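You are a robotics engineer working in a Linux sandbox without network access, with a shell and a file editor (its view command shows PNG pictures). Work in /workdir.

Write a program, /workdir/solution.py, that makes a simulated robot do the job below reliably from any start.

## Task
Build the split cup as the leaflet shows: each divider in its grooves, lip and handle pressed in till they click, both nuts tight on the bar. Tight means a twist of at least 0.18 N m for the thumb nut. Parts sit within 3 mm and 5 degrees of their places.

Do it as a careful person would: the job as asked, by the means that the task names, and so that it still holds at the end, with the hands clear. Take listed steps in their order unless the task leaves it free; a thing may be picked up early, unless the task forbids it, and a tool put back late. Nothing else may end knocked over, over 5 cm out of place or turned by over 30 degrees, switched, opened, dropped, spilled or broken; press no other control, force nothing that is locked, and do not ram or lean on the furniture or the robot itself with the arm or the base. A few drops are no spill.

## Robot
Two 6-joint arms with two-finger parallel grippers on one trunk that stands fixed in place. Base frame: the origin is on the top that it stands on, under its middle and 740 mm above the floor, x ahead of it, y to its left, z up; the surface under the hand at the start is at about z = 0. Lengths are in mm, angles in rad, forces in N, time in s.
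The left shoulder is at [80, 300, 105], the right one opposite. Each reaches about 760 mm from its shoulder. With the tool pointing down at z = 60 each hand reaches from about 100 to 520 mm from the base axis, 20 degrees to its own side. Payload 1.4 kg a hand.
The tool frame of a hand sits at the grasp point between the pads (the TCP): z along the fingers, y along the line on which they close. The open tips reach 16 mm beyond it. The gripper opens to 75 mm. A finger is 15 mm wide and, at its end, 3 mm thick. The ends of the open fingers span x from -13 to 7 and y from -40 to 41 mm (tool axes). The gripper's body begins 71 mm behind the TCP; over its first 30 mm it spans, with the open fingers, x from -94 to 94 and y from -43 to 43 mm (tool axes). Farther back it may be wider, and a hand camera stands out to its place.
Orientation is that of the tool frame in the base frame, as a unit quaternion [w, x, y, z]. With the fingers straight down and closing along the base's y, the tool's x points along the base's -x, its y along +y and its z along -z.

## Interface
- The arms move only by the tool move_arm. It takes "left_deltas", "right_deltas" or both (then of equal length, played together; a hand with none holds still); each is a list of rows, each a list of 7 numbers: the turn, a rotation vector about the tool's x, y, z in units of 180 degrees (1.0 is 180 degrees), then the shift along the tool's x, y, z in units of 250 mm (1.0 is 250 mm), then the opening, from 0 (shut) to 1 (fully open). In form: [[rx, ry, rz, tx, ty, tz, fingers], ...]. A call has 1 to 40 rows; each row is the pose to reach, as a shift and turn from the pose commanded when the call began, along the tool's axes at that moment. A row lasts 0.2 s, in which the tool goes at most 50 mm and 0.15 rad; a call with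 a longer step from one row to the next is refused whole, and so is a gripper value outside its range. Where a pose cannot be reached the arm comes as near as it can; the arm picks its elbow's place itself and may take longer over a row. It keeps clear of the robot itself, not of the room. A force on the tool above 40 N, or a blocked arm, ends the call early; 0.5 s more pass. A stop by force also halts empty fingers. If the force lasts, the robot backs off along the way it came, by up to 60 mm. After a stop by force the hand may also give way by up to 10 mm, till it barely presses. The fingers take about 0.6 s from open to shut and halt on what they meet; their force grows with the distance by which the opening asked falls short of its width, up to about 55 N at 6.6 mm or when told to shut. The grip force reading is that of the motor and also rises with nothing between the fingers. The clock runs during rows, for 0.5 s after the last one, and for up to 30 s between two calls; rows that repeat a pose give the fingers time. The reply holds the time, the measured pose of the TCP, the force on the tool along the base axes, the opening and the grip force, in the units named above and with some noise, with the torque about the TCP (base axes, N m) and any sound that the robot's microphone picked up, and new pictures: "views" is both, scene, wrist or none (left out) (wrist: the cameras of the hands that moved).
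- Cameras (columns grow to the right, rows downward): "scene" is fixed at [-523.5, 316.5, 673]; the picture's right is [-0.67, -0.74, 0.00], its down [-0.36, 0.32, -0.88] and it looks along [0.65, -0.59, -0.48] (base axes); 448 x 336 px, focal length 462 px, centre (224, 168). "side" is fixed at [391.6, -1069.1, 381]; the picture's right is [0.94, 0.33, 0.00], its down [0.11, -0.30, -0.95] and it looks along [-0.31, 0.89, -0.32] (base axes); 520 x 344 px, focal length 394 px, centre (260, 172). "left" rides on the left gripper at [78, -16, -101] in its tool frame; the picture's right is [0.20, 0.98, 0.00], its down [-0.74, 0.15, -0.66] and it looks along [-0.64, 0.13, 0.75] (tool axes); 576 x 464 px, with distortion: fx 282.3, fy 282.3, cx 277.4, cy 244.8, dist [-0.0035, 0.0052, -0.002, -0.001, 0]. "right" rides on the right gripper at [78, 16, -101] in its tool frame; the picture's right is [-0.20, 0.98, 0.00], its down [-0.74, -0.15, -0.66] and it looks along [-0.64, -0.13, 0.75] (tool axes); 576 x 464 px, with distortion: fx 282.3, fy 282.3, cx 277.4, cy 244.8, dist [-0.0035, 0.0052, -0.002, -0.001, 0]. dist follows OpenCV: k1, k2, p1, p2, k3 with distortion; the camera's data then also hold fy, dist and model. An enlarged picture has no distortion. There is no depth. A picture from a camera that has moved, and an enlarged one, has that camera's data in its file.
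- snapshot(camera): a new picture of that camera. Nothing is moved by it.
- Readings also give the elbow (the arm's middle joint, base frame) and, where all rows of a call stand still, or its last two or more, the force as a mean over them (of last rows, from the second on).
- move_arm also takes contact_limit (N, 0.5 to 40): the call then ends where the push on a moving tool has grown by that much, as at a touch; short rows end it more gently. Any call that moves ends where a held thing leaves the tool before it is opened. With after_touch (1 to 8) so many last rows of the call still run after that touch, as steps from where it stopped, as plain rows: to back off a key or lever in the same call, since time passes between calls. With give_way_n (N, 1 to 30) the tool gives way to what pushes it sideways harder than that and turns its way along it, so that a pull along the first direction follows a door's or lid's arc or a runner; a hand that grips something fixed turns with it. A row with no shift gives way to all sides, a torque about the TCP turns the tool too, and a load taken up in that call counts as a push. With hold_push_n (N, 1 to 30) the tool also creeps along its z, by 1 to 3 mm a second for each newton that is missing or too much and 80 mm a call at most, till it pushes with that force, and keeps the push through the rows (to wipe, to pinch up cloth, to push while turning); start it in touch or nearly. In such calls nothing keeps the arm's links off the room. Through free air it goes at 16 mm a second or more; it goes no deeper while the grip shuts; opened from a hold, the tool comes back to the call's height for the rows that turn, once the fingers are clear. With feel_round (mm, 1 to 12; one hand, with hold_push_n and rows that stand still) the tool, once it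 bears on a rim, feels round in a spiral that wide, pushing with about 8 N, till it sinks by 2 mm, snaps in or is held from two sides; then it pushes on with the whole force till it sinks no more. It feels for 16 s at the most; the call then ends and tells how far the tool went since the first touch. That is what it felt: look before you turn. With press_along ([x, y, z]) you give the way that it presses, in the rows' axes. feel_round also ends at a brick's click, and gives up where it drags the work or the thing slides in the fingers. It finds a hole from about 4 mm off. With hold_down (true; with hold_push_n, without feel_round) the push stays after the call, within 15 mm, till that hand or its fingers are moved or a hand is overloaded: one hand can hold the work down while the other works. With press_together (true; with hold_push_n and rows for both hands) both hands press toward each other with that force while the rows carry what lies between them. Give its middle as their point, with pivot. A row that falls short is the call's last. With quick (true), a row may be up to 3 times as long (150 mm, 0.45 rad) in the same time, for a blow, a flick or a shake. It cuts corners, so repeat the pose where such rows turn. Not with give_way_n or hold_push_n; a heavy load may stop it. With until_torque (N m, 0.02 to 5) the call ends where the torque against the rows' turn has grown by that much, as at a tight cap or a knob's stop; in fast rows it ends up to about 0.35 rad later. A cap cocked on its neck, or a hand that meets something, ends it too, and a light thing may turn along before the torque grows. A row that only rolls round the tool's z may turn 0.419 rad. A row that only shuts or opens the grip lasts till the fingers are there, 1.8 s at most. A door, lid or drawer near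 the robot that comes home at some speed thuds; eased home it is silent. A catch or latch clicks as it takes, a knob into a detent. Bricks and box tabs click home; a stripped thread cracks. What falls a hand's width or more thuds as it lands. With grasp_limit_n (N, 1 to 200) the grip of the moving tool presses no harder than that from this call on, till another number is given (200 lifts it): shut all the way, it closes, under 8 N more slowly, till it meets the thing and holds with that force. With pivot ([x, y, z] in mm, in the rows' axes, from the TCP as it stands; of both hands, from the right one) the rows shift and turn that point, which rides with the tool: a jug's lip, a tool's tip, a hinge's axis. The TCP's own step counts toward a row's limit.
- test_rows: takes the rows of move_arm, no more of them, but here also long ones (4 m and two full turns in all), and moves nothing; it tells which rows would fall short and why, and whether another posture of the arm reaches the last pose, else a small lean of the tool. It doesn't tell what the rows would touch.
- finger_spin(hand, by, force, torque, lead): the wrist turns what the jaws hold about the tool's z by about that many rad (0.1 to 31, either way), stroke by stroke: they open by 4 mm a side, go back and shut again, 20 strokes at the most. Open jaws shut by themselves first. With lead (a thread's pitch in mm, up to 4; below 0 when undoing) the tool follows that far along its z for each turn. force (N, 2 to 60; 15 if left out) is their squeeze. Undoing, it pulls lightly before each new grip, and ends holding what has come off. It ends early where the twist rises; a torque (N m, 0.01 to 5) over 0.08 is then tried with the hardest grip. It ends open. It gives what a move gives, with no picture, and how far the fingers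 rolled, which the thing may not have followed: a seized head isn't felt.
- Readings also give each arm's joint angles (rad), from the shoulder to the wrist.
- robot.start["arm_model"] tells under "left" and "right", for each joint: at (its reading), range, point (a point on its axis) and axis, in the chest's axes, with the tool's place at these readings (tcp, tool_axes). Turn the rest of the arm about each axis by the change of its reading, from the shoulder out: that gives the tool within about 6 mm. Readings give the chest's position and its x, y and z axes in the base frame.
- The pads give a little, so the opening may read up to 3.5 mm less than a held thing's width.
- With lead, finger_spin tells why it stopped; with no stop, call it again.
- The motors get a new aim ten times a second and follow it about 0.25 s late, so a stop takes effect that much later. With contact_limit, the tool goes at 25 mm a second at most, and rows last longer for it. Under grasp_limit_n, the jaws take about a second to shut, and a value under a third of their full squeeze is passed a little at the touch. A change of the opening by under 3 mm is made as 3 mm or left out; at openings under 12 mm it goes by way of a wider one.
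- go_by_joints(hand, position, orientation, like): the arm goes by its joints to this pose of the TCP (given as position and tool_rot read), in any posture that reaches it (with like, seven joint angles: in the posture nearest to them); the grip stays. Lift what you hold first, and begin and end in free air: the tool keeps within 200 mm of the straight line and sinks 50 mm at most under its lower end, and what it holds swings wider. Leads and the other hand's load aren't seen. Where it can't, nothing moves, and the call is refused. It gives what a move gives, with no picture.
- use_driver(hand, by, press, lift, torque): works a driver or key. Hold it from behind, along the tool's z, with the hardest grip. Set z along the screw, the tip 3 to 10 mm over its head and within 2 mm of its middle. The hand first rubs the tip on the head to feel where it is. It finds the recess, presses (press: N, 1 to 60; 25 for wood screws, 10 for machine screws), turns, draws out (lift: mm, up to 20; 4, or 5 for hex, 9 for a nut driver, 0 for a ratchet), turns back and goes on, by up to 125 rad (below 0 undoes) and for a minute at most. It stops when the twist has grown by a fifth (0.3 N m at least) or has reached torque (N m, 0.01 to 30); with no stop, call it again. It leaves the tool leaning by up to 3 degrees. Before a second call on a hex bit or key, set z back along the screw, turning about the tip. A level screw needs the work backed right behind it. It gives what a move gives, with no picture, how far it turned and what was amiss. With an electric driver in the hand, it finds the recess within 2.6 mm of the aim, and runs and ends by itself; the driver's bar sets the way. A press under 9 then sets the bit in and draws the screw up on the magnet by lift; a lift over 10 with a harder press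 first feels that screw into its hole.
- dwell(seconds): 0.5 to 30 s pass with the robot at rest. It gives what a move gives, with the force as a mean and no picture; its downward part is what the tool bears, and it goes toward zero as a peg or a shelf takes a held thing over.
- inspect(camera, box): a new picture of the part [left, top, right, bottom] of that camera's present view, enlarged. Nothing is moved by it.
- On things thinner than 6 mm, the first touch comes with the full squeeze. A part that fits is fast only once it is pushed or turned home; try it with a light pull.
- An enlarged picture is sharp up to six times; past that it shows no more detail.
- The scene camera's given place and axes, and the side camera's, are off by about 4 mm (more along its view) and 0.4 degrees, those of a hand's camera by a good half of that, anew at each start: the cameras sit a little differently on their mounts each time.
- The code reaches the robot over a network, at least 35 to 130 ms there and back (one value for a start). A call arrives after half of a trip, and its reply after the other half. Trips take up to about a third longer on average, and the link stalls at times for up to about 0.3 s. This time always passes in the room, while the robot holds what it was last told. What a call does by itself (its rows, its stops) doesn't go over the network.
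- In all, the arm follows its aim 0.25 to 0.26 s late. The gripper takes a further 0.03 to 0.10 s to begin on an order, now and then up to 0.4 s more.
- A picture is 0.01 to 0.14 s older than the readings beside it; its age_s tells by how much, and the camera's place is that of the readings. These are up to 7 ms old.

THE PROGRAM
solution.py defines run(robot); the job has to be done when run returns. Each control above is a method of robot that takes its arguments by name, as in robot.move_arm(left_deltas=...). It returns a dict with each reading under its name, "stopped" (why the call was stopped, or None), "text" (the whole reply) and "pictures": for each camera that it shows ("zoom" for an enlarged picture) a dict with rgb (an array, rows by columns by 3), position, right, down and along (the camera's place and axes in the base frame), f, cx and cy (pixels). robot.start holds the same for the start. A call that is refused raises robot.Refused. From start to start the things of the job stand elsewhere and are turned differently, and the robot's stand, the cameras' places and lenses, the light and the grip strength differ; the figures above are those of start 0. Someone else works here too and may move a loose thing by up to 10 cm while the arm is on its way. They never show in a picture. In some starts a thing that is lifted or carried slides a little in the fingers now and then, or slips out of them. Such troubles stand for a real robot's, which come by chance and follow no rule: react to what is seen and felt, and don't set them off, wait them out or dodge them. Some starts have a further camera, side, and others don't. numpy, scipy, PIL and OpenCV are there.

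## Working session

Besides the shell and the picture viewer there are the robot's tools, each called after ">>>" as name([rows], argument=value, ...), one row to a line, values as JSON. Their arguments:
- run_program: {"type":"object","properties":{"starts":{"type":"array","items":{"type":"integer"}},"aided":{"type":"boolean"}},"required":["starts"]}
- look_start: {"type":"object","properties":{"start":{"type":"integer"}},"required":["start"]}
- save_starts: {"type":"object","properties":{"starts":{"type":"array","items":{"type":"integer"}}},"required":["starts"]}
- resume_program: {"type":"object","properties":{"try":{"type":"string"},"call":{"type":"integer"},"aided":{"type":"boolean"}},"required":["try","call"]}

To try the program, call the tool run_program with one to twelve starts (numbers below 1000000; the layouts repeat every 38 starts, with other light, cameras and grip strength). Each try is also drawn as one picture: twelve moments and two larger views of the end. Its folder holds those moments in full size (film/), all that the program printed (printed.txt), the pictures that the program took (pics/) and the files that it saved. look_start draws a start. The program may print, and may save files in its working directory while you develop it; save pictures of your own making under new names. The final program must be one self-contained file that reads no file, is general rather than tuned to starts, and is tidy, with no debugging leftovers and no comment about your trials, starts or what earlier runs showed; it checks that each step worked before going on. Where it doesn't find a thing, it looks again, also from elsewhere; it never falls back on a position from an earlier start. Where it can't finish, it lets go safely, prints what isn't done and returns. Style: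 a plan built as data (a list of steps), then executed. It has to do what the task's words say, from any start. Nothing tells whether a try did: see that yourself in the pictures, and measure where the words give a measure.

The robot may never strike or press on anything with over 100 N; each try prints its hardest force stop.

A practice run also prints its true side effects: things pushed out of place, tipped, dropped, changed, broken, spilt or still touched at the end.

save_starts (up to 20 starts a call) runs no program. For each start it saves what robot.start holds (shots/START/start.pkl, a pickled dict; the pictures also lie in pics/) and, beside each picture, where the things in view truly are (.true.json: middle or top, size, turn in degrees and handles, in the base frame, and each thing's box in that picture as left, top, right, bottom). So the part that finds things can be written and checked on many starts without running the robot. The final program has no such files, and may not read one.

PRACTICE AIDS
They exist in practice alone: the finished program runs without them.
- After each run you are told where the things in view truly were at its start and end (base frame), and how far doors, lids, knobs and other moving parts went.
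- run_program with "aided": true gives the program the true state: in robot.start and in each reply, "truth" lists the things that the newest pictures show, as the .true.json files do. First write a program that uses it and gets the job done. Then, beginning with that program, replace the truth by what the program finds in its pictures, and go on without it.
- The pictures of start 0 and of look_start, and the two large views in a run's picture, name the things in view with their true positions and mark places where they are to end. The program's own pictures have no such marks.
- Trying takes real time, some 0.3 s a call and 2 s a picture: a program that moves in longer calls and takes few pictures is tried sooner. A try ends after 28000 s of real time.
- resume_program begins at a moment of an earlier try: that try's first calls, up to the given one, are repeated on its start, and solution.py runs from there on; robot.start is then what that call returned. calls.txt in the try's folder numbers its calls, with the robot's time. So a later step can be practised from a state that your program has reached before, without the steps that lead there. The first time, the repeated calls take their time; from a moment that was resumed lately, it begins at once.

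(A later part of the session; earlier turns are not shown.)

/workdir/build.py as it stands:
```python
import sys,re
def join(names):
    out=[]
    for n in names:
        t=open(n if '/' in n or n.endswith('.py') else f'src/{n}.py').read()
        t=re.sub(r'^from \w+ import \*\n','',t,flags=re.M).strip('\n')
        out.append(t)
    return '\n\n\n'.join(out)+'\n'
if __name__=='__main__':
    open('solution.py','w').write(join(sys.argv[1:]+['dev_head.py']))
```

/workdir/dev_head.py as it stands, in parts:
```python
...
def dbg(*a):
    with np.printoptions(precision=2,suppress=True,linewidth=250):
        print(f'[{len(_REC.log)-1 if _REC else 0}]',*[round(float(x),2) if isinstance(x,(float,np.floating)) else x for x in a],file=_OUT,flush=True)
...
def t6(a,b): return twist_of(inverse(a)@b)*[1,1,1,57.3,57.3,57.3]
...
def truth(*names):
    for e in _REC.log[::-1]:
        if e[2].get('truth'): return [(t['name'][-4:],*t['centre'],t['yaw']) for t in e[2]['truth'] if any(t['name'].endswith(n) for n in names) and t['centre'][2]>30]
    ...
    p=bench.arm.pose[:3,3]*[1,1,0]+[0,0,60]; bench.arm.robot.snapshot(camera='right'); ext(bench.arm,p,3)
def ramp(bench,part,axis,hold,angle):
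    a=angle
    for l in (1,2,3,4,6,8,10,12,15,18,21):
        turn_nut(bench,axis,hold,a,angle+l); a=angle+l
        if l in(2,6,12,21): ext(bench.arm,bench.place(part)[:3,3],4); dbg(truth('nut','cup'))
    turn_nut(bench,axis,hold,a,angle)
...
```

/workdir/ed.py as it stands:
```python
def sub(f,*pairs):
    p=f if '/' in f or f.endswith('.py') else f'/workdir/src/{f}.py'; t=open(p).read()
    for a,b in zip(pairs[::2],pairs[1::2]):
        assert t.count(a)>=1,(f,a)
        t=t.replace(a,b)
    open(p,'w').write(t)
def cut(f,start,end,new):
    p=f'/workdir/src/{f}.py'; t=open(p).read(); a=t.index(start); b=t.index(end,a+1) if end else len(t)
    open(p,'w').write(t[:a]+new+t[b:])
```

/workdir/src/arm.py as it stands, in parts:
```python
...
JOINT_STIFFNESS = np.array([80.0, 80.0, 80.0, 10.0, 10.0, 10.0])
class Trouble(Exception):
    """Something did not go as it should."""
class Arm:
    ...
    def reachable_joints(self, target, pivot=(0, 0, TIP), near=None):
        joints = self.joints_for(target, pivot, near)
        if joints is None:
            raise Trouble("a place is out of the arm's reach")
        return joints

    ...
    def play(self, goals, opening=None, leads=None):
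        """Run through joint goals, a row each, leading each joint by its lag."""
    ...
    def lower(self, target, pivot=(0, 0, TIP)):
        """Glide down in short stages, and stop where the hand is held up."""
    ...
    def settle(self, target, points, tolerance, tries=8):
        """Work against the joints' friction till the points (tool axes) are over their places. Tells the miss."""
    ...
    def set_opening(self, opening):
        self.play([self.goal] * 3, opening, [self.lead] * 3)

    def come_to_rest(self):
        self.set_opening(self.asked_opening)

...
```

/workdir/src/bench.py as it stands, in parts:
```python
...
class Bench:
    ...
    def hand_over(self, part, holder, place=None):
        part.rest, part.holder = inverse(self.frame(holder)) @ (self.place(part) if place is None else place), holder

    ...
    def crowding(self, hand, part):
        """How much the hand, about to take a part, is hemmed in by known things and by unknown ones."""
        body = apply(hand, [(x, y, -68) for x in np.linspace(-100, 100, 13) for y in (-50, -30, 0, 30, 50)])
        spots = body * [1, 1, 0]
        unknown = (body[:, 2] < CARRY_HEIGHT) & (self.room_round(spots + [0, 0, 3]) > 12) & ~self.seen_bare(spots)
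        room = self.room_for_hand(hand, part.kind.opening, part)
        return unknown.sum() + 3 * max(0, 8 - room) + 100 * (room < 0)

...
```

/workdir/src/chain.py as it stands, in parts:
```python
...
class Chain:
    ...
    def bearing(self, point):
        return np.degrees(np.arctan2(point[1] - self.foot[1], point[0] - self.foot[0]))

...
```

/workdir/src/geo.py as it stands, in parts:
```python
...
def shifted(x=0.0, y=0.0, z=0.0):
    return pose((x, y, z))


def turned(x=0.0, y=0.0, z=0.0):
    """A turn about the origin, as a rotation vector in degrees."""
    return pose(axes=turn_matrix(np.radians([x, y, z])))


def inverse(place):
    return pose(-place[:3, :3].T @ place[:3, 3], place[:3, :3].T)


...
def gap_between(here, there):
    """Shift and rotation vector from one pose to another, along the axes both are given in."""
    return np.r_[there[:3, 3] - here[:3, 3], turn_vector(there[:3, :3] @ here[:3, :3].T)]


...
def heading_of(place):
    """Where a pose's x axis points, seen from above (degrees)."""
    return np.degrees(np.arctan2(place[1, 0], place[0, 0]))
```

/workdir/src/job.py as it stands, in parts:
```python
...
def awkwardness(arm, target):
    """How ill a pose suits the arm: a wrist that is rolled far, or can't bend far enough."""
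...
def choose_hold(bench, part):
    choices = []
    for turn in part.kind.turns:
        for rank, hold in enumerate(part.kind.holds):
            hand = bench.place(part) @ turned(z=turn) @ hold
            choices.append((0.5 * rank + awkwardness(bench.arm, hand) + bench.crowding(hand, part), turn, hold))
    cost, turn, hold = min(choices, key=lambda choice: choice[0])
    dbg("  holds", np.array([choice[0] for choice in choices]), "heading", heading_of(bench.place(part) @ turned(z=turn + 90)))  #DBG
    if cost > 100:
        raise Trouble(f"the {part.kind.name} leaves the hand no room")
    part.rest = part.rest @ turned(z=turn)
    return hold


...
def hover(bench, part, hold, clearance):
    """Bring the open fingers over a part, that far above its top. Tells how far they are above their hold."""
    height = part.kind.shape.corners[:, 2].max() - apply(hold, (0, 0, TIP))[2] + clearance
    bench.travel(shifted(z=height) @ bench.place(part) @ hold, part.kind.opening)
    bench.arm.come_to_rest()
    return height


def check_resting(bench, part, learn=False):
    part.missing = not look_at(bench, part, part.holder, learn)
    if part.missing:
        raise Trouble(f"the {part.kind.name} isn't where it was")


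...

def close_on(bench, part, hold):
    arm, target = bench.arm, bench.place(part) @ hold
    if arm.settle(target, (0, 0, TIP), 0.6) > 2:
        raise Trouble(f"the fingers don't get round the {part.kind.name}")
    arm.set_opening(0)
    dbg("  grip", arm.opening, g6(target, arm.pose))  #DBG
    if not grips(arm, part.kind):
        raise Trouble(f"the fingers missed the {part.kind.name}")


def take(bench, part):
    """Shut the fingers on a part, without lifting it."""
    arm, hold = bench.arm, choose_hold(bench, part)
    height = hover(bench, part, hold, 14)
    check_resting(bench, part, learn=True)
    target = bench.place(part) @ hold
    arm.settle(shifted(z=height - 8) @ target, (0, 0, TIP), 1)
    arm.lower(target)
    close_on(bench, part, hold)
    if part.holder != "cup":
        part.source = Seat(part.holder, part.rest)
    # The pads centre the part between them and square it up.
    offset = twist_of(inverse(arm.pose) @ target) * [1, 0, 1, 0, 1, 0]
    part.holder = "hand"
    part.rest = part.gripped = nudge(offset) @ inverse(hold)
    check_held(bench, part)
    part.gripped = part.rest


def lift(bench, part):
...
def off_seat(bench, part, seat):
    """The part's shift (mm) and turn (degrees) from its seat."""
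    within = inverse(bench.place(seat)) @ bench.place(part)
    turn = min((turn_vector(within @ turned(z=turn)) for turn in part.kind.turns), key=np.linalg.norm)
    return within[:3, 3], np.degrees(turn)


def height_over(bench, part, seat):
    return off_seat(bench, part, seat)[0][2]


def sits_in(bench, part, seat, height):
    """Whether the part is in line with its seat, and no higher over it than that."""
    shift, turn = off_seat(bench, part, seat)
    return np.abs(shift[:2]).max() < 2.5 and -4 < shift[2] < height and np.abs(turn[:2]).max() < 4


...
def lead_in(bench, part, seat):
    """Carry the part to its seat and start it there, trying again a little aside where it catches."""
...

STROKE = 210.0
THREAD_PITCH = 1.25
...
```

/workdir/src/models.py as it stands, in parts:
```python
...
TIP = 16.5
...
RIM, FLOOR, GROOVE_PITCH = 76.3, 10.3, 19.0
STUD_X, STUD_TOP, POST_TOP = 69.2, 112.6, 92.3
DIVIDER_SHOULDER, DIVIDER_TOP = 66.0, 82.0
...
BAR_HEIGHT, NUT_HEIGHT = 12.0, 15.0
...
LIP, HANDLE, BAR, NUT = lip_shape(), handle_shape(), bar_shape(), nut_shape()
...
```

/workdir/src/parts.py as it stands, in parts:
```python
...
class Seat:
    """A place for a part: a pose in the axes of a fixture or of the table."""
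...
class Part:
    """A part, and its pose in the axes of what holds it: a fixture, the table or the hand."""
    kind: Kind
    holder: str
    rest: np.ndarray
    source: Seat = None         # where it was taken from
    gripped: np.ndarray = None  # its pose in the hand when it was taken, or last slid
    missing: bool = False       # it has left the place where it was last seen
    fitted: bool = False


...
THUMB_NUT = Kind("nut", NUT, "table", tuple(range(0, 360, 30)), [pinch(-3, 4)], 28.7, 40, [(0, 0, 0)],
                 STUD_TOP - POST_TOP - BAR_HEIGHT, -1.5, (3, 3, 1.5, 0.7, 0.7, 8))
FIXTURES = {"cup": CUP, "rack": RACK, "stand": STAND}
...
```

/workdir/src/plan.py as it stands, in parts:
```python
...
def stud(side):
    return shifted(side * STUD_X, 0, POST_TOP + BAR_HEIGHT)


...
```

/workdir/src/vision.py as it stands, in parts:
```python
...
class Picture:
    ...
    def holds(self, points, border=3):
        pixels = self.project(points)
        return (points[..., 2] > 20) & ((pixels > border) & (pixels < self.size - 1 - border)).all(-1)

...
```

```bash
cd /workdir && sed -n '/STEP screw the first/,$p' runs/021_start1/debug.txt | grep -v "settle\|ext pic\|fixture" | awk '!/turn/ || ($4>0.08) || NR%12==0 || $3==210' | cut -c1-170 | head -150
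```

```text
[128] STEP screw the first nut tight 0
[128]   holds [ inf  inf  inf  inf 0.94 0.2  6.02 5.   5.   0.07 0.43 1.65] heading -4.0
[141]   resting nut 0.3 [ 6.66 -2.17  1.07  0.03 -0.01  0.88]
[141] TROUBLE the nut isn't where it was
[143] STEP screw the first nut tight 1
[156]   find nut 0.91 1.0 [ 309.58 -542.12    3.44] -4.54
[157]   find nut 0.39 1.0 [ 355.68 -630.34   -0.38] -1.67
[157]   holds [  inf   inf   inf   inf  1.46 10.36 15.05 15.    9.    0.03  2.27 13.18] heading -4.54
[170]   resting nut 0.96 [ 0.14 -2.13 -0.93 -0.13  0.09 -0.24]
[182]   grip 28.6 [-0.38  0.69 -0.58  0.07 -0.01 -0.22]
[183]   held nut 0.94 [-0.2   0.21 -0.34 -0.17 -0.03  0.05] slid 0.94 [-0.07  0.63 -1.   -0.09 -0.01  0.01]
[183]   way out 89.46 [0. 0. 7.]
[192]   held nut 0.9 [ 0.03  0.23 -0.27  0.05 -0.05  0.06] slid 0.9 [ 0.03  0.35 -0.41  0.17 -0.01  0.01]
[201]   held nut 0.88 [ 0.02  0.17 -0.19  0.02 -0.02  0.05] slid 0.88 [ 0.02  0.24 -0.27  0.07 -0.01  0.01]
[201]   lined up 0.78 [-0.33  0.71 14.57] [-0.04 -0.04  0.14]
[204]   held nut 0.89 [ 0.01  0.18 -0.21  0.02 -0.01  0.05] slid 0.9 [ 0.02  0.27 -0.3   0.09 -0.    0.01]
[204]   lined up 0.95 [-0.55  0.78 11.32] [-0.03  0.04  0.15]
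[214]   held nut 0.83 [ 0.13 -0.48 -0.21 -0.32 -0.06  0.16] slid 0.85 [-0.01 -1.3   0.54 -1.43 -0.01  0.03]
[214]   lined up 0.61 [-0.06 -0.61  9.45] [-0.17 -0.14  0.02]
[215]   entered [0.64 0.2  8.58] [-0.2  -0.29  0.12] [3.8 0.9 3.3]
[217]    turn 210.0 -0.05 [ 0.82 -0.31 -2.56 -0.34 -0.23 -0.02] 0.06 28.6
[224]   resting nut 0.89 [-0.26 -1.37  0.35  0.   -0.06  3.75]
[224]   NUT 0 [-0.31 -0.82  8.21] [-0.03 -0.05  3.49] [(' nut', 364.0, -200.0, 119.0, -144.0), (' cup', 295.0, -196.0, 59.0, -90.0)]
[228]   grip 28.6 [-0.28 -0.23  0.23  0.06  0.03  0.04]
[230]    turn 210.0 -0.05 [-1.27 -0.53 -1.77 -0.06 -0.4   0.3 ] 0.16 28.6
[237]   resting nut 0.89 [ 0.04 -1.27 -0.17  0.3  -0.04  3.77]
[237]   NUT 1 [-0.65 -1.08  7.3 ] [ 0.23 -0.21  3.47] [(' nut', 364.0, -200.0, 118.0, 6.0), (' cup', 295.0, -196.0, 59.0, -90.0)]
[239]   grip 28.6 [-0.51 -0.65 -0.73  0.31 -0.01 -0.27]
[241]    turn 210.0 0.02 [-0.22 -1.12 -2.14  0.01 -0.37 -0.28] 0.1 28.6
[248]   resting nut 0.87 [ 0.07 -1.12 -0.21  0.39  0.04  3.71]
[248]   NUT 2 [-0.55 -0.98  6.35] [ 0.35 -0.2   3.83] [(' nut', 364.0, -199.0, 117.0, 157.0), (' cup', 295.0, -196.0, 59.0, -90.0)]
[250]   grip 28.6 [ 0.01 -0.24 -0.66  0.31  0.   -0.01]
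[252]    turn 210.0 -0.02 [-0.5  -0.52  0.05 -0.09 -0.09  0.12] 0.13 28.6
[259]   resting nut 0.89 [ 0.12 -0.58  0.1   0.05 -0.01  4.6 ]
[259]   NUT 3 [-0.21 -0.56  5.73] [ 0.06 -0.05  4.5 ] [(' nut', 364.0, -200.0, 117.0, -53.0), (' cup', 295.0, -196.0, 59.0, -90.0)]
[263]   grip 28.6 [-0.43  0.21 -0.4   0.08 -0.04 -0.09]
[265]    turn 210.0 -0.04 [-1.27  0.06 -0.52 -0.15 -0.49  0.2 ] 0.06 28.6
[272]   resting nut 0.9 [ 0.2  -0.93  0.31 -0.14 -0.    4.77]
[272]   NUT 4 [-0.32 -0.89  5.31] [-0.1   0.08  4.53] [(' nut', 364.0, -201.0, 116.0, 97.0), (' cup', 295.0, -196.0, 59.0, -90.0)]
[278]   grip 28.6 [ 0.23 -0.22  0.07 -0.1  -0.19 -0.01]
[280]    turn 210.0 0.02 [-0.28  0.25  0.04 -0.02 -0.28 -0.22] 0.13 28.6
[287]   resting nut 0.88 [ 0.17 -1.06  0.14 -0.11 -0.06  5.19]
[287]   NUT 5 [-0.42 -0.99  4.72] [-0.12  0.02  5.33] [(' nut', 364.0, -201.0, 115.0, -112.0), (' cup', 295.0, -196.0, 59.0, -90.0)]
[291]   grip 28.6 [-0.56 -0.12  0.29  0.16  0.07  0.06]
[293]    turn 210.0 -0.0 [-0.01 -0.    0.15  0.16 -0.28 -0.12] 0.1 28.6
[294]    turn 210.0 0.01 [-0.03  0.19  0.12  0.08 -0.21 -0.13] 0.03 28.6
[300]   resting nut 0.89 [ 0.06 -1.07  0.06  0.05 -0.16  5.39]
[300]   NUT 6 [-0.53 -0.93  4.06] [-0.05 -0.16  5.39] [(' nut', 364.0, -200.0, 114.0, 38.0), (' cup', 295.0, -196.0, 59.0, -90.0)]
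[303]   grip 28.6 [ 0.23 -0.3  -0.51 -0.21  0.    0.06]
[305]    turn 210.0 0.05 [ 0.16  0.51 -0.15  0.09  0.15 -0.24] 0.1 28.6
[312]   resting nut 0.89 [-0.03 -1.37  0.13  0.27 -0.14  5.56]
[312]   NUT 7 [-0.77 -1.13  3.45] [ 0.12 -0.28  5.87] [(' nut', 365.0, -200.0, 114.0, -171.0), (' cup', 296.0, -196.0, 59.0, -90.0)]
[319]   grip 28.6 [-0.38 -0.16 -0.41  0.    0.31  0.08]
[321]    turn 210.0 0.02 [-0.37 -0.58 -0.55  0.12 -0.19 -0.16] 0.08 28.6
[328]   resting nut 0.89 [ 0.01 -1.31 -0.33  0.33 -0.05  6.12]
[328]   NUT 8 [-0.7  -1.11  2.38] [ 0.22 -0.25  6.24] [(' nut', 364.0, -200.0, 113.0, -21.0), (' cup', 295.0, -196.0, 59.0, -90.0)]
[333]   grip 28.6 [-0.31  0.01  0.4  -0.07 -0.11  0.23]
[335]    turn 210.0 0.03 [ 0.52 -0.41 -0.3  -0.3  -0.01 -0.3 ] 0.06 28.6
[342]   resting nut 0.87 [ 0.01 -1.2   0.    0.29 -0.03  6.59]
[342]   NUT 9 [-0.64 -1.02  1.65] [ 0.21 -0.21  6.77] [(' nut', 364.0, -199.0, 112.0, 130.0), (' cup', 295.0, -196.0, 59.0, -90.0)]
[344]   grip 28.6 [-0.1   0.26 -0.35  0.02 -0.18  0.31]
[345]    turn 128.8 0.41 [ 0.09 -1.84 -0.38  0.22 -0.11 -2.46] 0.37 28.6
[346]    turn 130.3 0.28 [-0.48 -1.73 -0.33  0.11 -0.44 -1.66] 0.24 28.2
[347]    turn 131.8 0.24 [-0.04 -1.85 -0.35  0.15 -0.44 -1.44] 0.28 28.2
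[348]    turn 133.3 0.28 [-1.34 -1.61 -0.4  -0.05 -0.76 -1.56] 0.3 28.2
[349]    turn 134.8 0.35 [-1.2  -1.98 -0.32  0.16 -0.56 -2.03] 0.27 27.9
[350]    turn 136.3 0.42 [-1.69 -1.82 -0.28  0.1  -0.67 -2.49] 0.34 27.9
[351]    turn 137.8 0.55 [-1.75 -1.74 -0.3   0.07 -0.66 -3.3 ] 0.4 27.9
[352]    turn 138.8 0.64 [-1.81 -1.75 -0.32  0.05 -0.66 -3.84] 0.52 27.9
[353]    turn 139.8 0.68 [-1.88 -1.75 -0.18  0.15 -0.56 -4.15] 0.54 27.9
[354] [(' nut', 363.0, -200.0, 112.0, 34.0), (' cup', 294.0, -196.0, 60.0, -90.0)]
[355]    turn 140.8 0.69 [-1.84 -1.68 -0.2   0.11 -0.56 -4.23] 0.58 27.9
[356]    turn 141.8 0.76 [-1.72 -1.76 -0.22  0.09 -0.55 -4.66] 0.61 27.9
[357]    turn 143.8 0.84 [-1.97 -1.71 -0.27 -0.04 -0.87 -5.15] 0.71 28.2
[358] [(' nut', 363.0, -200.0, 112.0, 33.0), (' cup', 294.0, -196.0, 60.0, -90.0)]
[359]    turn 145.8 0.9 [-1.64 -1.87 -0.52  0.08 -1.01 -5.64] 0.77 28.2
[360]    turn 147.8 0.78 [-0.91 -2.14 -0.55  0.19 -1.03 -4.98] 0.69 28.6
[361]    turn 149.8 0.68 [-0.66 -2.28 -0.44  0.25 -0.8  -4.3 ] 0.61 28.6
[362] [(' nut', 363.0, -200.0, 112.0, 32.0), (' cup', 294.0, -196.0, 60.0, -90.0)]
[363]    turn 152.8 0.69 [-0.73 -1.67 -0.22 -0.12 -0.81 -4.3 ] 0.52 28.6
[364]    turn 155.8 0.59 [-0.26 -1.57 -0.4  -0.12 -0.66 -3.66] 0.49 28.6
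[365]    turn 158.8 0.45 [-0.92 -1.82 -0.35 -0.32 -0.43 -2.53] 0.43 28.6
[366] [(' nut', 364.0, -200.0, 112.0, 32.0), (' cup', 295.0, -196.0, 59.0, -90.0)]
[373]   resting nut 0.9 [ 0.03 -0.38  0.08 -0.04  0.11 14.46]
[373]   NUT 10 [-0.18 -0.34  1.25] [ 0.05  0.12 -0.2 ] [(' nut', 364.0, -200.0, 112.0, 33.0), (' cup', 295.0, -196.0, 59.0, -90.0)]
[373] STEP screw the second nut tight 0
[373]   holds [  inf   inf   inf 26.31 28.31 27.04 28.   27.   29.02 24.16 26.75 28.59] heading 15.48
[387]   resting nut 0.94 [ 0.57 -3.08 -0.38 -0.16 -0.09  0.15]
[390]   HELD UP [ 0.69 -0.65  9.72 -0.52 -0.26 -0.08]
[390] TROUBLE the hand met something on its way down
[392] STEP screw the second nut tight 1
[394]   holds [23.16 25.78 28.66   inf   inf   inf 25.29 28.31 27.04 27.   24.   27.02] heading 15.63
[408]   resting nut 0.92 [ 0.14 -0.2  -0.26 -0.08  0.03 -0.24]
[415]   HELD UP [ 0.01 -0.75  9.34 -0.34 -0.27  0.05]
[415] TROUBLE the hand met something on its way down
[417] STEP screw the second nut tight 2
[419]   holds [23.16 25.76 28.63   inf   inf   inf 25.31 29.31 27.04 27.   24.   27.02] heading 15.39
[433]   resting nut 0.93 [-0.3  -0.3   0.27 -0.04 -0.08 -0.01]
[436]   HELD UP [-0.64 -0.97  8.87 -0.18 -0.27 -0.16]
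[436] TROUBLE the hand met something on its way down
[438] STEP screw the second nut tight 3
[440]   holds [23.16 25.77 28.64   inf   inf   inf 25.3  29.31 27.04 27.   24.   27.02] heading 15.38
[454]   resting nut 0.94 [ 0.19  0.13 -0.01 -0.04 -0.03  0.18]
[457]   HELD UP [-1.06  0.05  9.11 -0.05 -0.01 -0.22]
[457] TROUBLE the hand met something on its way down
[459] STEP screw the second nut tight 4
[461]   holds [23.16 25.77 28.65   inf   inf   inf 25.29 29.31 27.04 27.   24.   27.02] heading 15.55
[475]   resting nut 0.92 [-0.33 -0.25 -0.13 -0.04 -0.01 -0.24]
[479]   HELD UP [-0.08  0.21  9.05 -0.11 -0.03 -0.23]
[479] TROUBLE the hand met something on its way down
[481] STEP screw the second nut tight 5
[483]   holds [23.16 25.77 28.64   inf   inf   inf 25.3  28.31 26.04 27.   25.   28.02] heading 15.31
[497]   resting nut 0.94 [ 0.23  0.3   0.17 -0.    0.05  0.03]
[501]   HELD UP [-0.46 -0.38  8.93 -0.5  -0.49 -0.39]
[501] TROUBLE the hand met something on its way down
[503] STEP free the hand 0
[505] STEP put back what is in hand 0
[505] STEP take the hand clear 0
```

```bash
cd /workdir && python - <<'E'
from ed import *
cut('job','STROKE = 210',None,'''STROKE = 210.0       # degrees
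THREAD_PITCH = 1.25
LIGHT_SQUEEZE = 3.0  # mm short of the nut's width: the fingers slip before the thread can suffer
SNUG, TIGHT = 0.17, 0.6  # twist read from the wrist's wind-up (N m), of which friction takes up to 0.25


def turn_about(arm, axis, hold, start, end, sink=0.0):
    """Take the hand clockwise down the thread, from one angle to another (degrees). Tells the twist it then bears."""
    goals = [arm.goal]
    for angle in np.linspace(start, end, int(abs(end - start) / 7.1) + 2)[1:]:
        place = axis @ shifted(z=-sink - THREAD_PITCH * angle / 360) @ turned(z=-angle)
        goals.append(arm.reachable_joints(place @ hold, inverse(hold)[:3, 3], goals[-1]))
    arm.play(goals[1:])
    twist = (arm.goal - arm.joints)[-1] * JOINT_STIFFNESS[-1]
    dbg("   turn", end, twist, t6(place @ hold, arm.pose), arm.torque[2], arm.opening, arm.reply["right_grip_force"])  #DBG
    return twist


def stroke(bench, part, seat):
    """Turn the gripped nut till the wrist or the thread ends, let go and turn back. Tells whether it is tight."""
    arm, kind, height = bench.arm, part.kind, height_over(bench, part, seat)
    axis = bench.place(seat) @ shifted(z=height)
    hold, angle, twist = inverse(axis) @ arm.pose, 0.0, 0.0
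    while angle < STROKE and twist < TIGHT:
        opening, step = (0, 1.2) if twist > SNUG else (kind.width - LIGHT_SQUEEZE, 21 if height < 1.8 else 70)
        if opening != arm.asked_opening:
            arm.set_opening(opening)
        start, angle = angle, min(angle + step, STROKE)
        twist = turn_about(arm, axis, hold, start, angle, sink=2 * (height > kind.travel - 1))
    eased = angle - np.degrees(twist / JOINT_STIFFNESS[-1])
    turn_about(arm, axis, hold, angle, eased)
    arm.set_opening(kind.opening)
    bench.hand_over(part, "cup", axis @ shifted(z=-THREAD_PITCH * angle / 360))
    turn_about(arm, axis, hold, eased, 0)
    arm.come_to_rest()
    return twist >= TIGHT


def screw_on(bench, part, seat):
    arm, kind, hold = bench.arm, part.kind, part.kind.holds[0]
    heading = arm.chain.bearing(bench.place(seat)[:3, 3]) + STROKE / 2 - 90
    seat = Seat(seat.holder, seat.rest @ turned(z=heading - heading_of(bench.place(seat))))
    if part.holder == "cup":
        part.rest = seat.rest @ shifted(z=height_over(bench, part, seat))
        hover(bench, part, hold, 10)
        check_resting(bench, part)
    else:
        if part is not bench.held:
            take(bench, part)
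            lift(bench, part)
        lead_in(bench, part, seat)
        bench.hand_over(part, "cup")
    for count in range(18):
        if arm.asked_opening:
            part.rest = seat.rest @ shifted(z=height_over(bench, part, seat))
            close_on(bench, part, hold, kind.width - LIGHT_SQUEEZE)
        tight = stroke(bench, part, seat)
        check_resting(bench, part)
        dbg("  NUT", count, *off_seat(bench, part, seat), truth("nut", "cup"))  #DBG
        if tight and sits_in(bench, part, seat, 1.5):
            return
    raise Trouble(f"the {kind.name} doesn't come tight")
''')
sub('job','def close_on(bench, part, hold):','def close_on(bench, part, hold, opening=0):','''    arm.set_opening(0)
    dbg("  grip"''','''    arm.set_opening(opening)
    dbg("  grip"''',
'''            choices.append((0.5 * rank + awkwardness(bench.arm, hand) + bench.crowding(hand, part), turn, hold))''',
'''            failures = sum(np.abs(gap_between(hand, other) / [15, 15, 15, 0.2, 0.2, 0.7]).max() < 1 for other in part.failed_holds)
            choices.append((0.5 * rank + 10 * failures + awkwardness(bench.arm, hand) + bench.crowding(hand, part), turn, hold))''',
'''    arm.settle(shifted(z=height - 8) @ target, (0, 0, TIP), 1)
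    arm.lower(target)
    close_on(bench, part, hold)
''','''    try:
        arm.settle(shifted(z=height - 8) @ target, (0, 0, TIP), 1)
        arm.lower(target)
        close_on(bench, part, hold)
    except Trouble:
        part.failed_holds += (target,)
        raise
''')
sub('parts','''    missing: bool''','''    failed_holds: tuple = ()    # poses in which the hand didn't get hold of it
    missing: bool''','STUD_TOP - POST_TOP - BAR_HEIGHT, -1.5','STUD_TOP - NUT_SEAT, -2')
sub('models','STUD_X, STUD_TOP, POST_TOP = 69.2, 112.6, 92.3','STUD_X, STUD_TOP, POST_TOP, NUT_SEAT = 69.2, 112.6, 92.3, 105.2')
sub('plan','POST_TOP + BAR_HEIGHT','NUT_SEAT')
t=open('dev_head.py').read(); open('dev_head.py','w').write(t[:t.index('def ramp')])
E
python build.py $(cat LIB) && python -c "import solution"
```

```text
(no output)
```

>>> run_program(starts=[0,1,2,21], aided=true)

```text
start 0: the program ran to its end; ended at 1263 s after 1096 calls; force stops 0; side effects: split nut0 is still touched; picture: runs/022_start0/film.png
truly, at the start (base frame, mm): narrow divider middle [254.0, -425.0, 47.0], turned -90.0 degrees; medium divider middle [374.0, -425.0, 47.0], turned -90.0 degrees; wide divider middle [336.0, -425.0, 47.0], turned -90.0 degrees; medium divider middle [216.0, -425.0, 47.0], turned -90.0 degrees; narrow divider middle [294.0, -425.0, 47.0], turned -90.0 degrees; clamp bar middle [220.0, -52.0, 6.0], turned -98.0 degrees; thumb nut middle [132.0, -516.0, 8.0], turned -109.0 degrees; thumb nut middle [386.0, -560.0, 8.0], turned -121.0 degrees; cup handle middle [231.0, 50.0, 42.0], turned -90.0 degrees; pouring lip middle [301.0, 48.0, 39.0], turned -90.0 degrees; scraper middle [278.0, -630.0, 61.0], turned -90.0 degrees; scraper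 middle [338.0, -630.0, 61.0], turned -90.0 degrees; beaker middle [253.0, -730.0, 45.0], turned -90.0 degrees; flat stick middle [235.0, 505.0, 109.0], turned 180.0 degrees; drip glass middle [218.0, 505.0, 50.0], turned -90.0 degrees; paddle middle [363.0, -730.0, 83.0], turned -90.0 degrees
truly, at the end (base frame, mm): narrow divider middle [256.0, -198.0, 51.0], turned 90.0 degrees; medium divider middle [314.0, -199.0, 51.0], turned 90.0 degrees; wide divider middle [294.0, -199.0, 51.0], turned 90.0 degrees; medium divider middle [276.0, -199.0, 51.0], turned 90.0 degrees; narrow divider middle [333.0, -200.0, 51.0], turned 90.0 degrees; clamp bar middle [294.0, -200.0, 99.0], turned 89.0 degrees; thumb nut middle [188.0, -427.0, 158.0], turned -168.0 degrees; thumb nut middle [363.0, -200.0, 112.0], turned 134.0 degrees; cup handle middle [295.0, -110.0, 55.0], turned -90.0 degrees; pouring lip middle [294.0, -273.0, 71.0], turned -90.0 degrees; scraper middle [278.0, -630.0, 61.0], turned -90.0 degrees; flat stick middle [235.0, 505.0, 109.0], turned 180.0 degrees; scraper middle [338.0, -630.0, 61.0], turned -90.0 degrees; split cup middle [295.0, -196.0, 59.0], turned -90.0 degrees; drip glass middle [218.0, 505.0, 50.0], turned -90.0 degrees; beaker middle [253.0, -730.0, 45.0], turned -90.0 degrees
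Trying to screw the first nut tight: the nut isn't where it was.
Trying to screw the second nut tight: the nut isn't seen between the fingers.
Trying to screw the second nut tight: the nut isn't seen between the fingers.
Trying to screw the second nut tight: the nut isn't seen between the fingers.
Trying to screw the second nut tight: the nut isn't seen between the fingers.
Trying to screw the second nut tight: the nut isn't seen between the fingers.
Trying to screw the second nut tight: the nut isn't seen between the fingers.
Trying to put back what is in hand: the nut isn't seen between the fingers.
Trying to put back what is in hand: the nut isn't seen between the fingers.
Trying to put back what is in hand: the nut isn't seen between the fingers.
Trying to put back what is in hand: the nut isn't seen between the fingers.
Trying to put back what is in hand: the nut isn't seen between the fingers.
Trying to put back what is in hand: the nut isn't seen between the fingers.
Not done: screw the second nut tight.
cpu 53 calls 1097 pictures 213

start 1: the program ran to its end; ended at 860 s after 792 calls; force stops 0; side effects: split nut0 is still touched; picture: runs/022_start1/film.png
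truly, at the start (base frame, mm): narrow divider middle [254.0, -425.0, 47.0], turned -90.0 degrees; medium divider middle [374.0, -425.0, 47.0], turned -90.0 degrees; wide divider middle [336.0, -425.0, 47.0], turned -90.0 degrees; medium divider middle [216.0, -425.0, 47.0], turned -90.0 degrees; narrow divider middle [294.0, -425.0, 47.0], turned -90.0 degrees; clamp bar middle [273.0, -68.0, 6.0], turned -98.0 degrees; thumb nut middle [230.0, -545.0, 8.0], turned -63.0 degrees; thumb nut middle [159.0, -443.0, 8.0], turned -104.0 degrees; cup handle middle [231.0, 50.0, 42.0], turned -90.0 degrees; pouring lip middle [301.0, 48.0, 39.0], turned -90.0 degrees; scraper middle [278.0, -630.0, 61.0], turned -90.0 degrees; scraper middle [338.0, -630.0, 61.0], turned -90.0 degrees; beaker middle [253.0, -730.0, 45.0], turned -90.0 degrees; flat stick middle [235.0, 505.0, 109.0], turned 180.0 degrees; drip glass middle [218.0, 505.0, 50.0], turned -90.0 degrees; paddle middle [363.0, -730.0, 83.0], turned -90.0 degrees
truly, at the end (base frame, mm): narrow divider middle [333.0, -199.0, 51.0], turned 90.0 degrees; medium divider middle [277.0, -200.0, 51.0], turned 90.0 degrees; wide divider middle [295.0, -199.0, 51.0], turned 90.0 degrees; medium divider middle [314.0, -200.0, 51.0], turned 90.0 degrees; narrow divider middle [257.0, -199.0, 51.0], turned 90.0 degrees; clamp bar middle [295.0, -200.0, 99.0], turned -90.0 degrees; thumb nut middle [202.0, -435.0, 160.0], turned -109.0 degrees; thumb nut middle [159.0, -443.0, 8.0], turned -104.0 degrees; cup handle middle [295.0, -110.0, 55.0], turned -90.0 degrees; pouring lip middle [295.0, -273.0, 71.0], turned -90.0 degrees; scraper middle [278.0, -630.0, 61.0], turned -90.0 degrees; scraper middle [338.0,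 -630.0, 61.0], turned -90.0 degrees; flat stick middle [235.0, 505.0, 109.0], turned 180.0 degrees; split cup middle [295.0, -196.0, 59.0], turned -90.0 degrees; drip glass middle [218.0, 505.0, 50.0], turned -90.0 degrees; spout cap middle [153.0, 435.0, 11.0], turned -90.0 degrees
Trying to screw the first nut tight: the nut isn't seen between the fingers.
Trying to screw the first nut tight: the nut isn't seen between the fingers.
Trying to screw the first nut tight: the nut isn't seen between the fingers.
Trying to screw the first nut tight: the nut isn't seen between the fingers.
Trying to screw the first nut tight: the nut isn't seen between the fingers.
Trying to screw the first nut tight: the nut isn't seen between the fingers.
Trying to put back what is in hand: the nut isn't seen between the fingers.
Trying to put back what is in hand: the nut isn't seen between the fingers.
Trying to put back what is in hand: the nut isn't seen between the fingers.
Trying to put back what is in hand: the nut isn't seen between the fingers.
Trying to put back what is in hand: the nut isn't seen between the fingers.
Trying to put back what is in hand: the nut isn't seen between the fingers.
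Not done: screw the first nut tight; screw the second nut tight.
cpu 46 calls 793 pictures 174

start 2: the program ran to its end; ended at 1312 s after 1058 calls; force stops 0; side effects: none; picture: runs/022_start2/film.png
truly, at the start (base frame, mm): narrow divider middle [254.0, -425.0, 47.0], turned -90.0 degrees; medium divider middle [374.0, -425.0, 47.0], turned -90.0 degrees; wide divider middle [336.0, -425.0, 47.0], turned -90.0 degrees; medium divider middle [216.0, -425.0, 47.0], turned -90.0 degrees; narrow divider middle [294.0, -425.0, 47.0], turned -90.0 degrees; clamp bar middle [184.0, -57.0, 6.0], turned -100.0 degrees; thumb nut middle [186.0, -512.0, 8.0], turned -70.0 degrees; cup handle middle [231.0, 50.0, 42.0], turned -90.0 degrees; pouring lip middle [301.0, 48.0, 39.0], turned -90.0 degrees; scraper middle [278.0, -630.0, 61.0], turned -90.0 degrees; beaker middle [253.0, -730.0, 45.0], turned -90.0 degrees; scraper middle [338.0, -630.0, 61.0], turned -90.0 degrees; paddle middle [363.0, -730.0, 83.0], turned -90.0 degrees; flat stick middle [235.0, 505.0, 109.0], turned 180.0 degrees; drip glass middle [218.0, 505.0, 50.0], turned -90.0 degrees; mixer stand middle [278.0, -910.0, 77.0], turned -90.0 degrees
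truly, at the end (base frame, mm): narrow divider middle [332.0, -202.0, 51.0], turned 90.0 degrees; medium divider middle [276.0, -200.0, 51.0], turned 90.0 degrees; wide divider middle [295.0, -200.0, 51.0], turned 90.0 degrees; medium divider middle [314.0, -200.0, 51.0], turned 90.0 degrees; narrow divider middle [256.0, -200.0, 51.0], turned 90.0 degrees; clamp bar middle [294.0, -200.0, 99.0], turned -91.0 degrees; thumb nut middle [363.0, -201.0, 112.0], turned 91.0 degrees; thumb nut middle [226.0, -200.0, 112.0], turned 43.0 degrees; cup handle middle [295.0, -111.0, 55.0], turned -91.0 degrees; pouring lip middle [294.0, -274.0, 71.0], turned -90.0 degrees; scraper middle [278.0, -630.0, 61.0], turned -90.0 degrees; scraper middle [338.0, -630.0, 61.0], turned -90.0 degrees; flat stick middle [235.0, 505.0, 109.0], turned 180.0 degrees; split cup middle [295.0, -196.0, 59.0], turned -90.0 degrees; drip glass middle [218.0, 505.0, 50.0], turned -90.0 degrees; beaker middle [253.0, -730.0, 45.0], turned -90.0 degrees
The split cup is built.
cpu 52 calls 1059 pictures 185

start 21: the program ran to its end; ended at 554 s after 490 calls; force stops 0; side effects: none; picture: runs/022_start21/film.png
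truly, at the start (base frame, mm): narrow divider middle [409.0, -404.0, 47.0], turned -45.0 degrees; medium divider middle [494.0, -319.0, 47.0], turned -45.0 degrees; wide divider middle [467.0, -346.0, 47.0], turned -45.0 degrees; medium divider middle [383.0, -431.0, 47.0], turned -45.0 degrees; narrow divider middle [438.0, -375.0, 47.0], turned -45.0 degrees; clamp bar middle [156.0, -161.0, 6.0], turned -36.0 degrees; thumb nut middle [319.0, -506.0, 8.0], turned -12.0 degrees; thumb nut middle [492.0, -509.0, 8.0], turned -8.0 degrees; cup handle middle [58.0, -84.0, 42.0], turned -45.0 degrees; pouring lip middle [108.0, -36.0, 39.0], turned -45.0 degrees; leaflet middle [409.0, 1.0, 133.0], turned -30.0 degrees; split cup middle [277.0, -213.0, 59.0], turned -45.0 degrees; scraper middle [571.0, -532.0, 61.0], turned -45.0 degrees
truly, at the end (base frame, mm): narrow divider middle [307.0, -190.0, 51.0], turned -45.0 degrees; medium divider middle [265.0, -229.0, 51.0], turned -45.0 degrees; wide divider middle [279.0, -216.0, 51.0], turned -45.0 degrees; medium divider middle [293.0, -203.0, 51.0], turned -45.0 degrees; narrow divider middle [252.0, -244.0, 51.0], turned -45.0 degrees; clamp bar middle [156.0, -161.0, 6.0], turned -36.0 degrees; thumb nut middle [319.0, -506.0, 8.0], turned -12.0 degrees; thumb nut middle [492.0, -509.0, 8.0], turned -8.0 degrees; cup handle middle [58.0, -84.0, 42.0], turned -45.0 degrees; pouring lip middle [108.0, -37.0, 39.0], turned -45.0 degrees; split cup middle [277.0, -214.0, 59.0], turned -45.0 degrees; leaflet middle [409.0, 1.0, 133.0], turned -30.0 degrees; scraper middle [571.0, -532.0, 61.0], turned -45.0 degrees; scraper middle [614.0, -489.0, 61.0], turned -45.0 degrees
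Trying to click in the lip: a place is out of the arm's reach.
Trying to click in the lip: a place is out of the arm's reach.
Trying to click in the lip: a place is out of the arm's reach.
Trying to click in the lip: a place is out of the arm's reach.
Trying to click in the lip: a place is out of the arm's reach.
Trying to click in the lip: a place is out of the arm's reach.
Not done: click in the lip; click in the handle; find the bar; lay the bar over the studs; find the first nut; find the second nut; screw the first nut tight; screw the second nut tight.
cpu 31 calls 491 pictures 109
```

```bash
cd /workdir && for s in 0 1; do grep -B7 -m1 "isn't seen between" runs/022_start$s/debug.txt | cut -c1-170; grep "SLID" -B1 runs/022_start$s/debug.txt | cut -c1-150; done; grep -A6 -m1 "STEP click in the lip" runs/022_start21/debug.txt | cut -c1-170; grep "turn \|NUT" runs/022_start2/debug.txt | awk '/NUT/ || $4>0.12' | cut -c1-130 | tail -32
```

```text
[888]   fixture cup 0.84 [ 0.82 -0.55  1.   -0.93 -0.34 -0.1 ]
[893]   settle 4 0.37
[895]   held nut 0.9 [ 0.02  0.21 -0.26  0.01  0.02  0.  ] slid 0.91 [ 0.03  0.29 -0.36  0.08  0.    0.  ]
[895]   fixture cup 0.84 [ 0.1   0.8   0.22  0.2  -0.12  0.26]
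[895]   lined up 0.35 [ 0.21 -0.28 13.2 ] [-0.31  0.18 -0.28]
[904]   settle 8 0.73
[906]   held nut 0.58 [-0.03 -0.09 -0.13  0.02  0.03 -0.05] slid 0.57 [-0.02 -1.8   1.05 -2.44  0.   -0.  ]
[906] TROUBLE the nut isn't seen between the fingers
[607]   settle 2 0.42
[609]   held nut 0.67 [ 0.01 -0.03  0.03 -0.44  0.03  0.01] slid 0.89 [-0.02 -0.75 -0.2  -4.13 -0.01 -0.  ]
[609]   SLID
[609]   fixture cup 0.83 [ 0.04  0.63 -0.13 -0.12  0.11  0.23]
[609]   lined up 1.71 [-0.82 -1.5   9.15] [-4.25 -0.44 -0.04]
[616]   settle 6 0.43
[618]   held nut 0.57 [ 0.08 -0.5  -0.28  0.22 -0.02  0.01] slid 0.59 [-0.04 -2.4   1.68  0.63  0.   -0.  ]
[618] TROUBLE the nut isn't seen between the fingers
[609]   held nut 0.67 [ 0.01 -0.03  0.03 -0.44  0.03  0.01] slid 0.89 [-0.02 -0.75 -0.2  -4.13 -0.01 -0.  ]
[609]   SLID
[398] STEP click in the lip 0
[398]   holds [6.23 2.51] heading 135.56
[409]   fixture stand 0.9 [ 0.7   0.39  0.34 -0.13  0.16 -0.18]
[409]   resting lip 0.92 [-0.1   0.05 -0.12  0.18 -0.08 -0.02]
[412]   settle 2 0.73
[414]   settle 0 0.37
[415]   grip 40.1 [ 0.02 -0.01 -0.72  0.04  0.2  -0.16]
[983]   NUT 7 [ 0.03 -1.11  2.83] [0.1  0.22 1.34] [(' nut', 363.0, -201.0, 112.0, 91.0), (' nut', 225.0, -201.0, 114.0, -161.0), 
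[997]   NUT 8 [ 0.04 -1.01  2.04] [0.16 0.23 1.57] [(' nut', 363.0, -201.0, 112.0, 91.0), (' nut', 225.0, -201.0, 113.0, -11.0), (
[1012]   NUT 9 [ 0.03 -1.04  1.34] [0.13 0.18 1.09] [(' nut', 363.0, -201.0, 112.0, 91.0), (' nut', 225.0, -201.0, 112.0, 139.0), 
[1021]    turn 84.0 0.22 [-1.24 -0.6   0.19 -0.06 -0.87 -1.24] 0.31 28.9 25.6
[1023]    turn 85.2 0.3 [-1.15 -0.45  0.27 -0.02 -0.71 -1.87] 0.22 28.7 53.5
[1024]    turn 86.4 0.32 [-1.05 -0.42  0.34 -0.02 -0.71 -2.05] 0.25 28.7 53.9
[1025]    turn 87.6 0.35 [-1.01 -0.47  0.32 -0.03 -0.7  -2.22] 0.25 28.7 53.5
[1026]    turn 88.8 0.35 [-0.91 -0.43  0.29 -0.1  -0.85 -2.14] 0.31 28.7 53.8
[1027]    turn 90.0 0.4 [-0.93 -0.43  0.28 -0.01 -0.79 -2.57] 0.45 28.7 53.4
[1028]    turn 91.2 0.4 [-0.97 -0.41  0.35 -0.01 -0.79 -2.65] 0.34 28.7 54.3
[1029]    turn 92.4 0.41 [-0.93 -0.46  0.33  0.02 -0.89 -2.72] 0.35 28.7 53.9
[1030]    turn 93.6 0.48 [-1.02 -0.25  0.32  0.01 -0.88 -3.25] 0.4 28.7 53.4
[1031]    turn 94.8 0.46 [-0.86 -0.29  0.28 -0.11 -0.92 -2.97] 0.46 28.7 54.0
[1032]    turn 96.0 0.45 [-1.03 -0.26  0.36 -0.01 -0.87 -3.04] 0.41 28.6 53.6
[1033]    turn 97.2 0.46 [-0.71 -0.19  0.23 -0.02 -0.87 -3.15] 0.45 28.6 54.1
[1034]    turn 98.4 0.44 [-0.53 -0.45  0.17 -0.29 -0.84 -2.71] 0.4 28.6 52.3
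[1035]    turn 99.6 0.43 [-1.05 -0.32  0.24 -0.22 -0.68 -2.72] 0.33 28.6 52.2
[1036]    turn 100.8 0.38 [-0.88 -0.23  0.21 -0.23 -0.67 -2.43] 0.36 28.3 51.7
[1037]    turn 102.0 0.34 [-1.44 -0.33  0.38 -0.24 -0.66 -2.14] 0.32 28.2 51.3
[1038]    turn 103.2 0.35 [-1.5  -0.43  0.26 -0.13 -0.62 -2.25] 0.43 28.2 51.1
[1039]    turn 104.4 0.35 [-1.95 -0.11  0.46 -0.07 -0.83 -2.41] 0.4 28.1 50.5
[1040]    turn 105.6 0.43 [-2.38 -0.21  0.43 -0.31 -0.89 -2.74] 0.57 28.1 50.6
[1041]    turn 106.8 0.49 [-1.91 -0.22  0.4  -0.24 -0.75 -3.21] 0.46 28.0 50.1
[1042]    turn 108.0 0.48 [-1.99 -0.3   0.37 -0.24 -0.74 -3.1 ] 0.5 28.0 50.1
[1043]    turn 109.2 0.49 [-2.19 -0.14  0.36 -0.22 -0.84 -3.22] 0.47 28.0 49.8
[1044]    turn 110.4 0.52 [-2.05 -0.    0.33 -0.26 -0.73 -3.47] 0.55 28.0 50.0
[1045]    turn 111.6 0.55 [-2.49 -0.26  0.39 -0.38 -0.75 -3.47] 0.7 28.0 50.0
[1046]    turn 112.8 0.58 [-2.16 -0.27  0.27 -0.39 -0.74 -3.73] 0.54 28.0 50.1
[1047]    turn 114.0 0.57 [-2.05 -0.26  0.45 -0.28 -0.71 -3.73] 0.59 28.0 49.7
[1048]    turn 115.2 0.62 [-2.52 -0.2   0.54 -0.38 -0.83 -3.99] 0.76 28.0 50.5
[1049]    turn 111.66 0.13 [-2.34  0.86  0.16 -0.34 -0.84 -0.92] 0.13 28.0 49.4
[1054]   NUT 10 [-0.12 -1.36  0.83] [ 0.4  -0.05 -4.16] [(' nut', 363.0, -201.0, 112.0, 91.0), (' nut', 226.0, -200.0, 112.0, 43.0
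```

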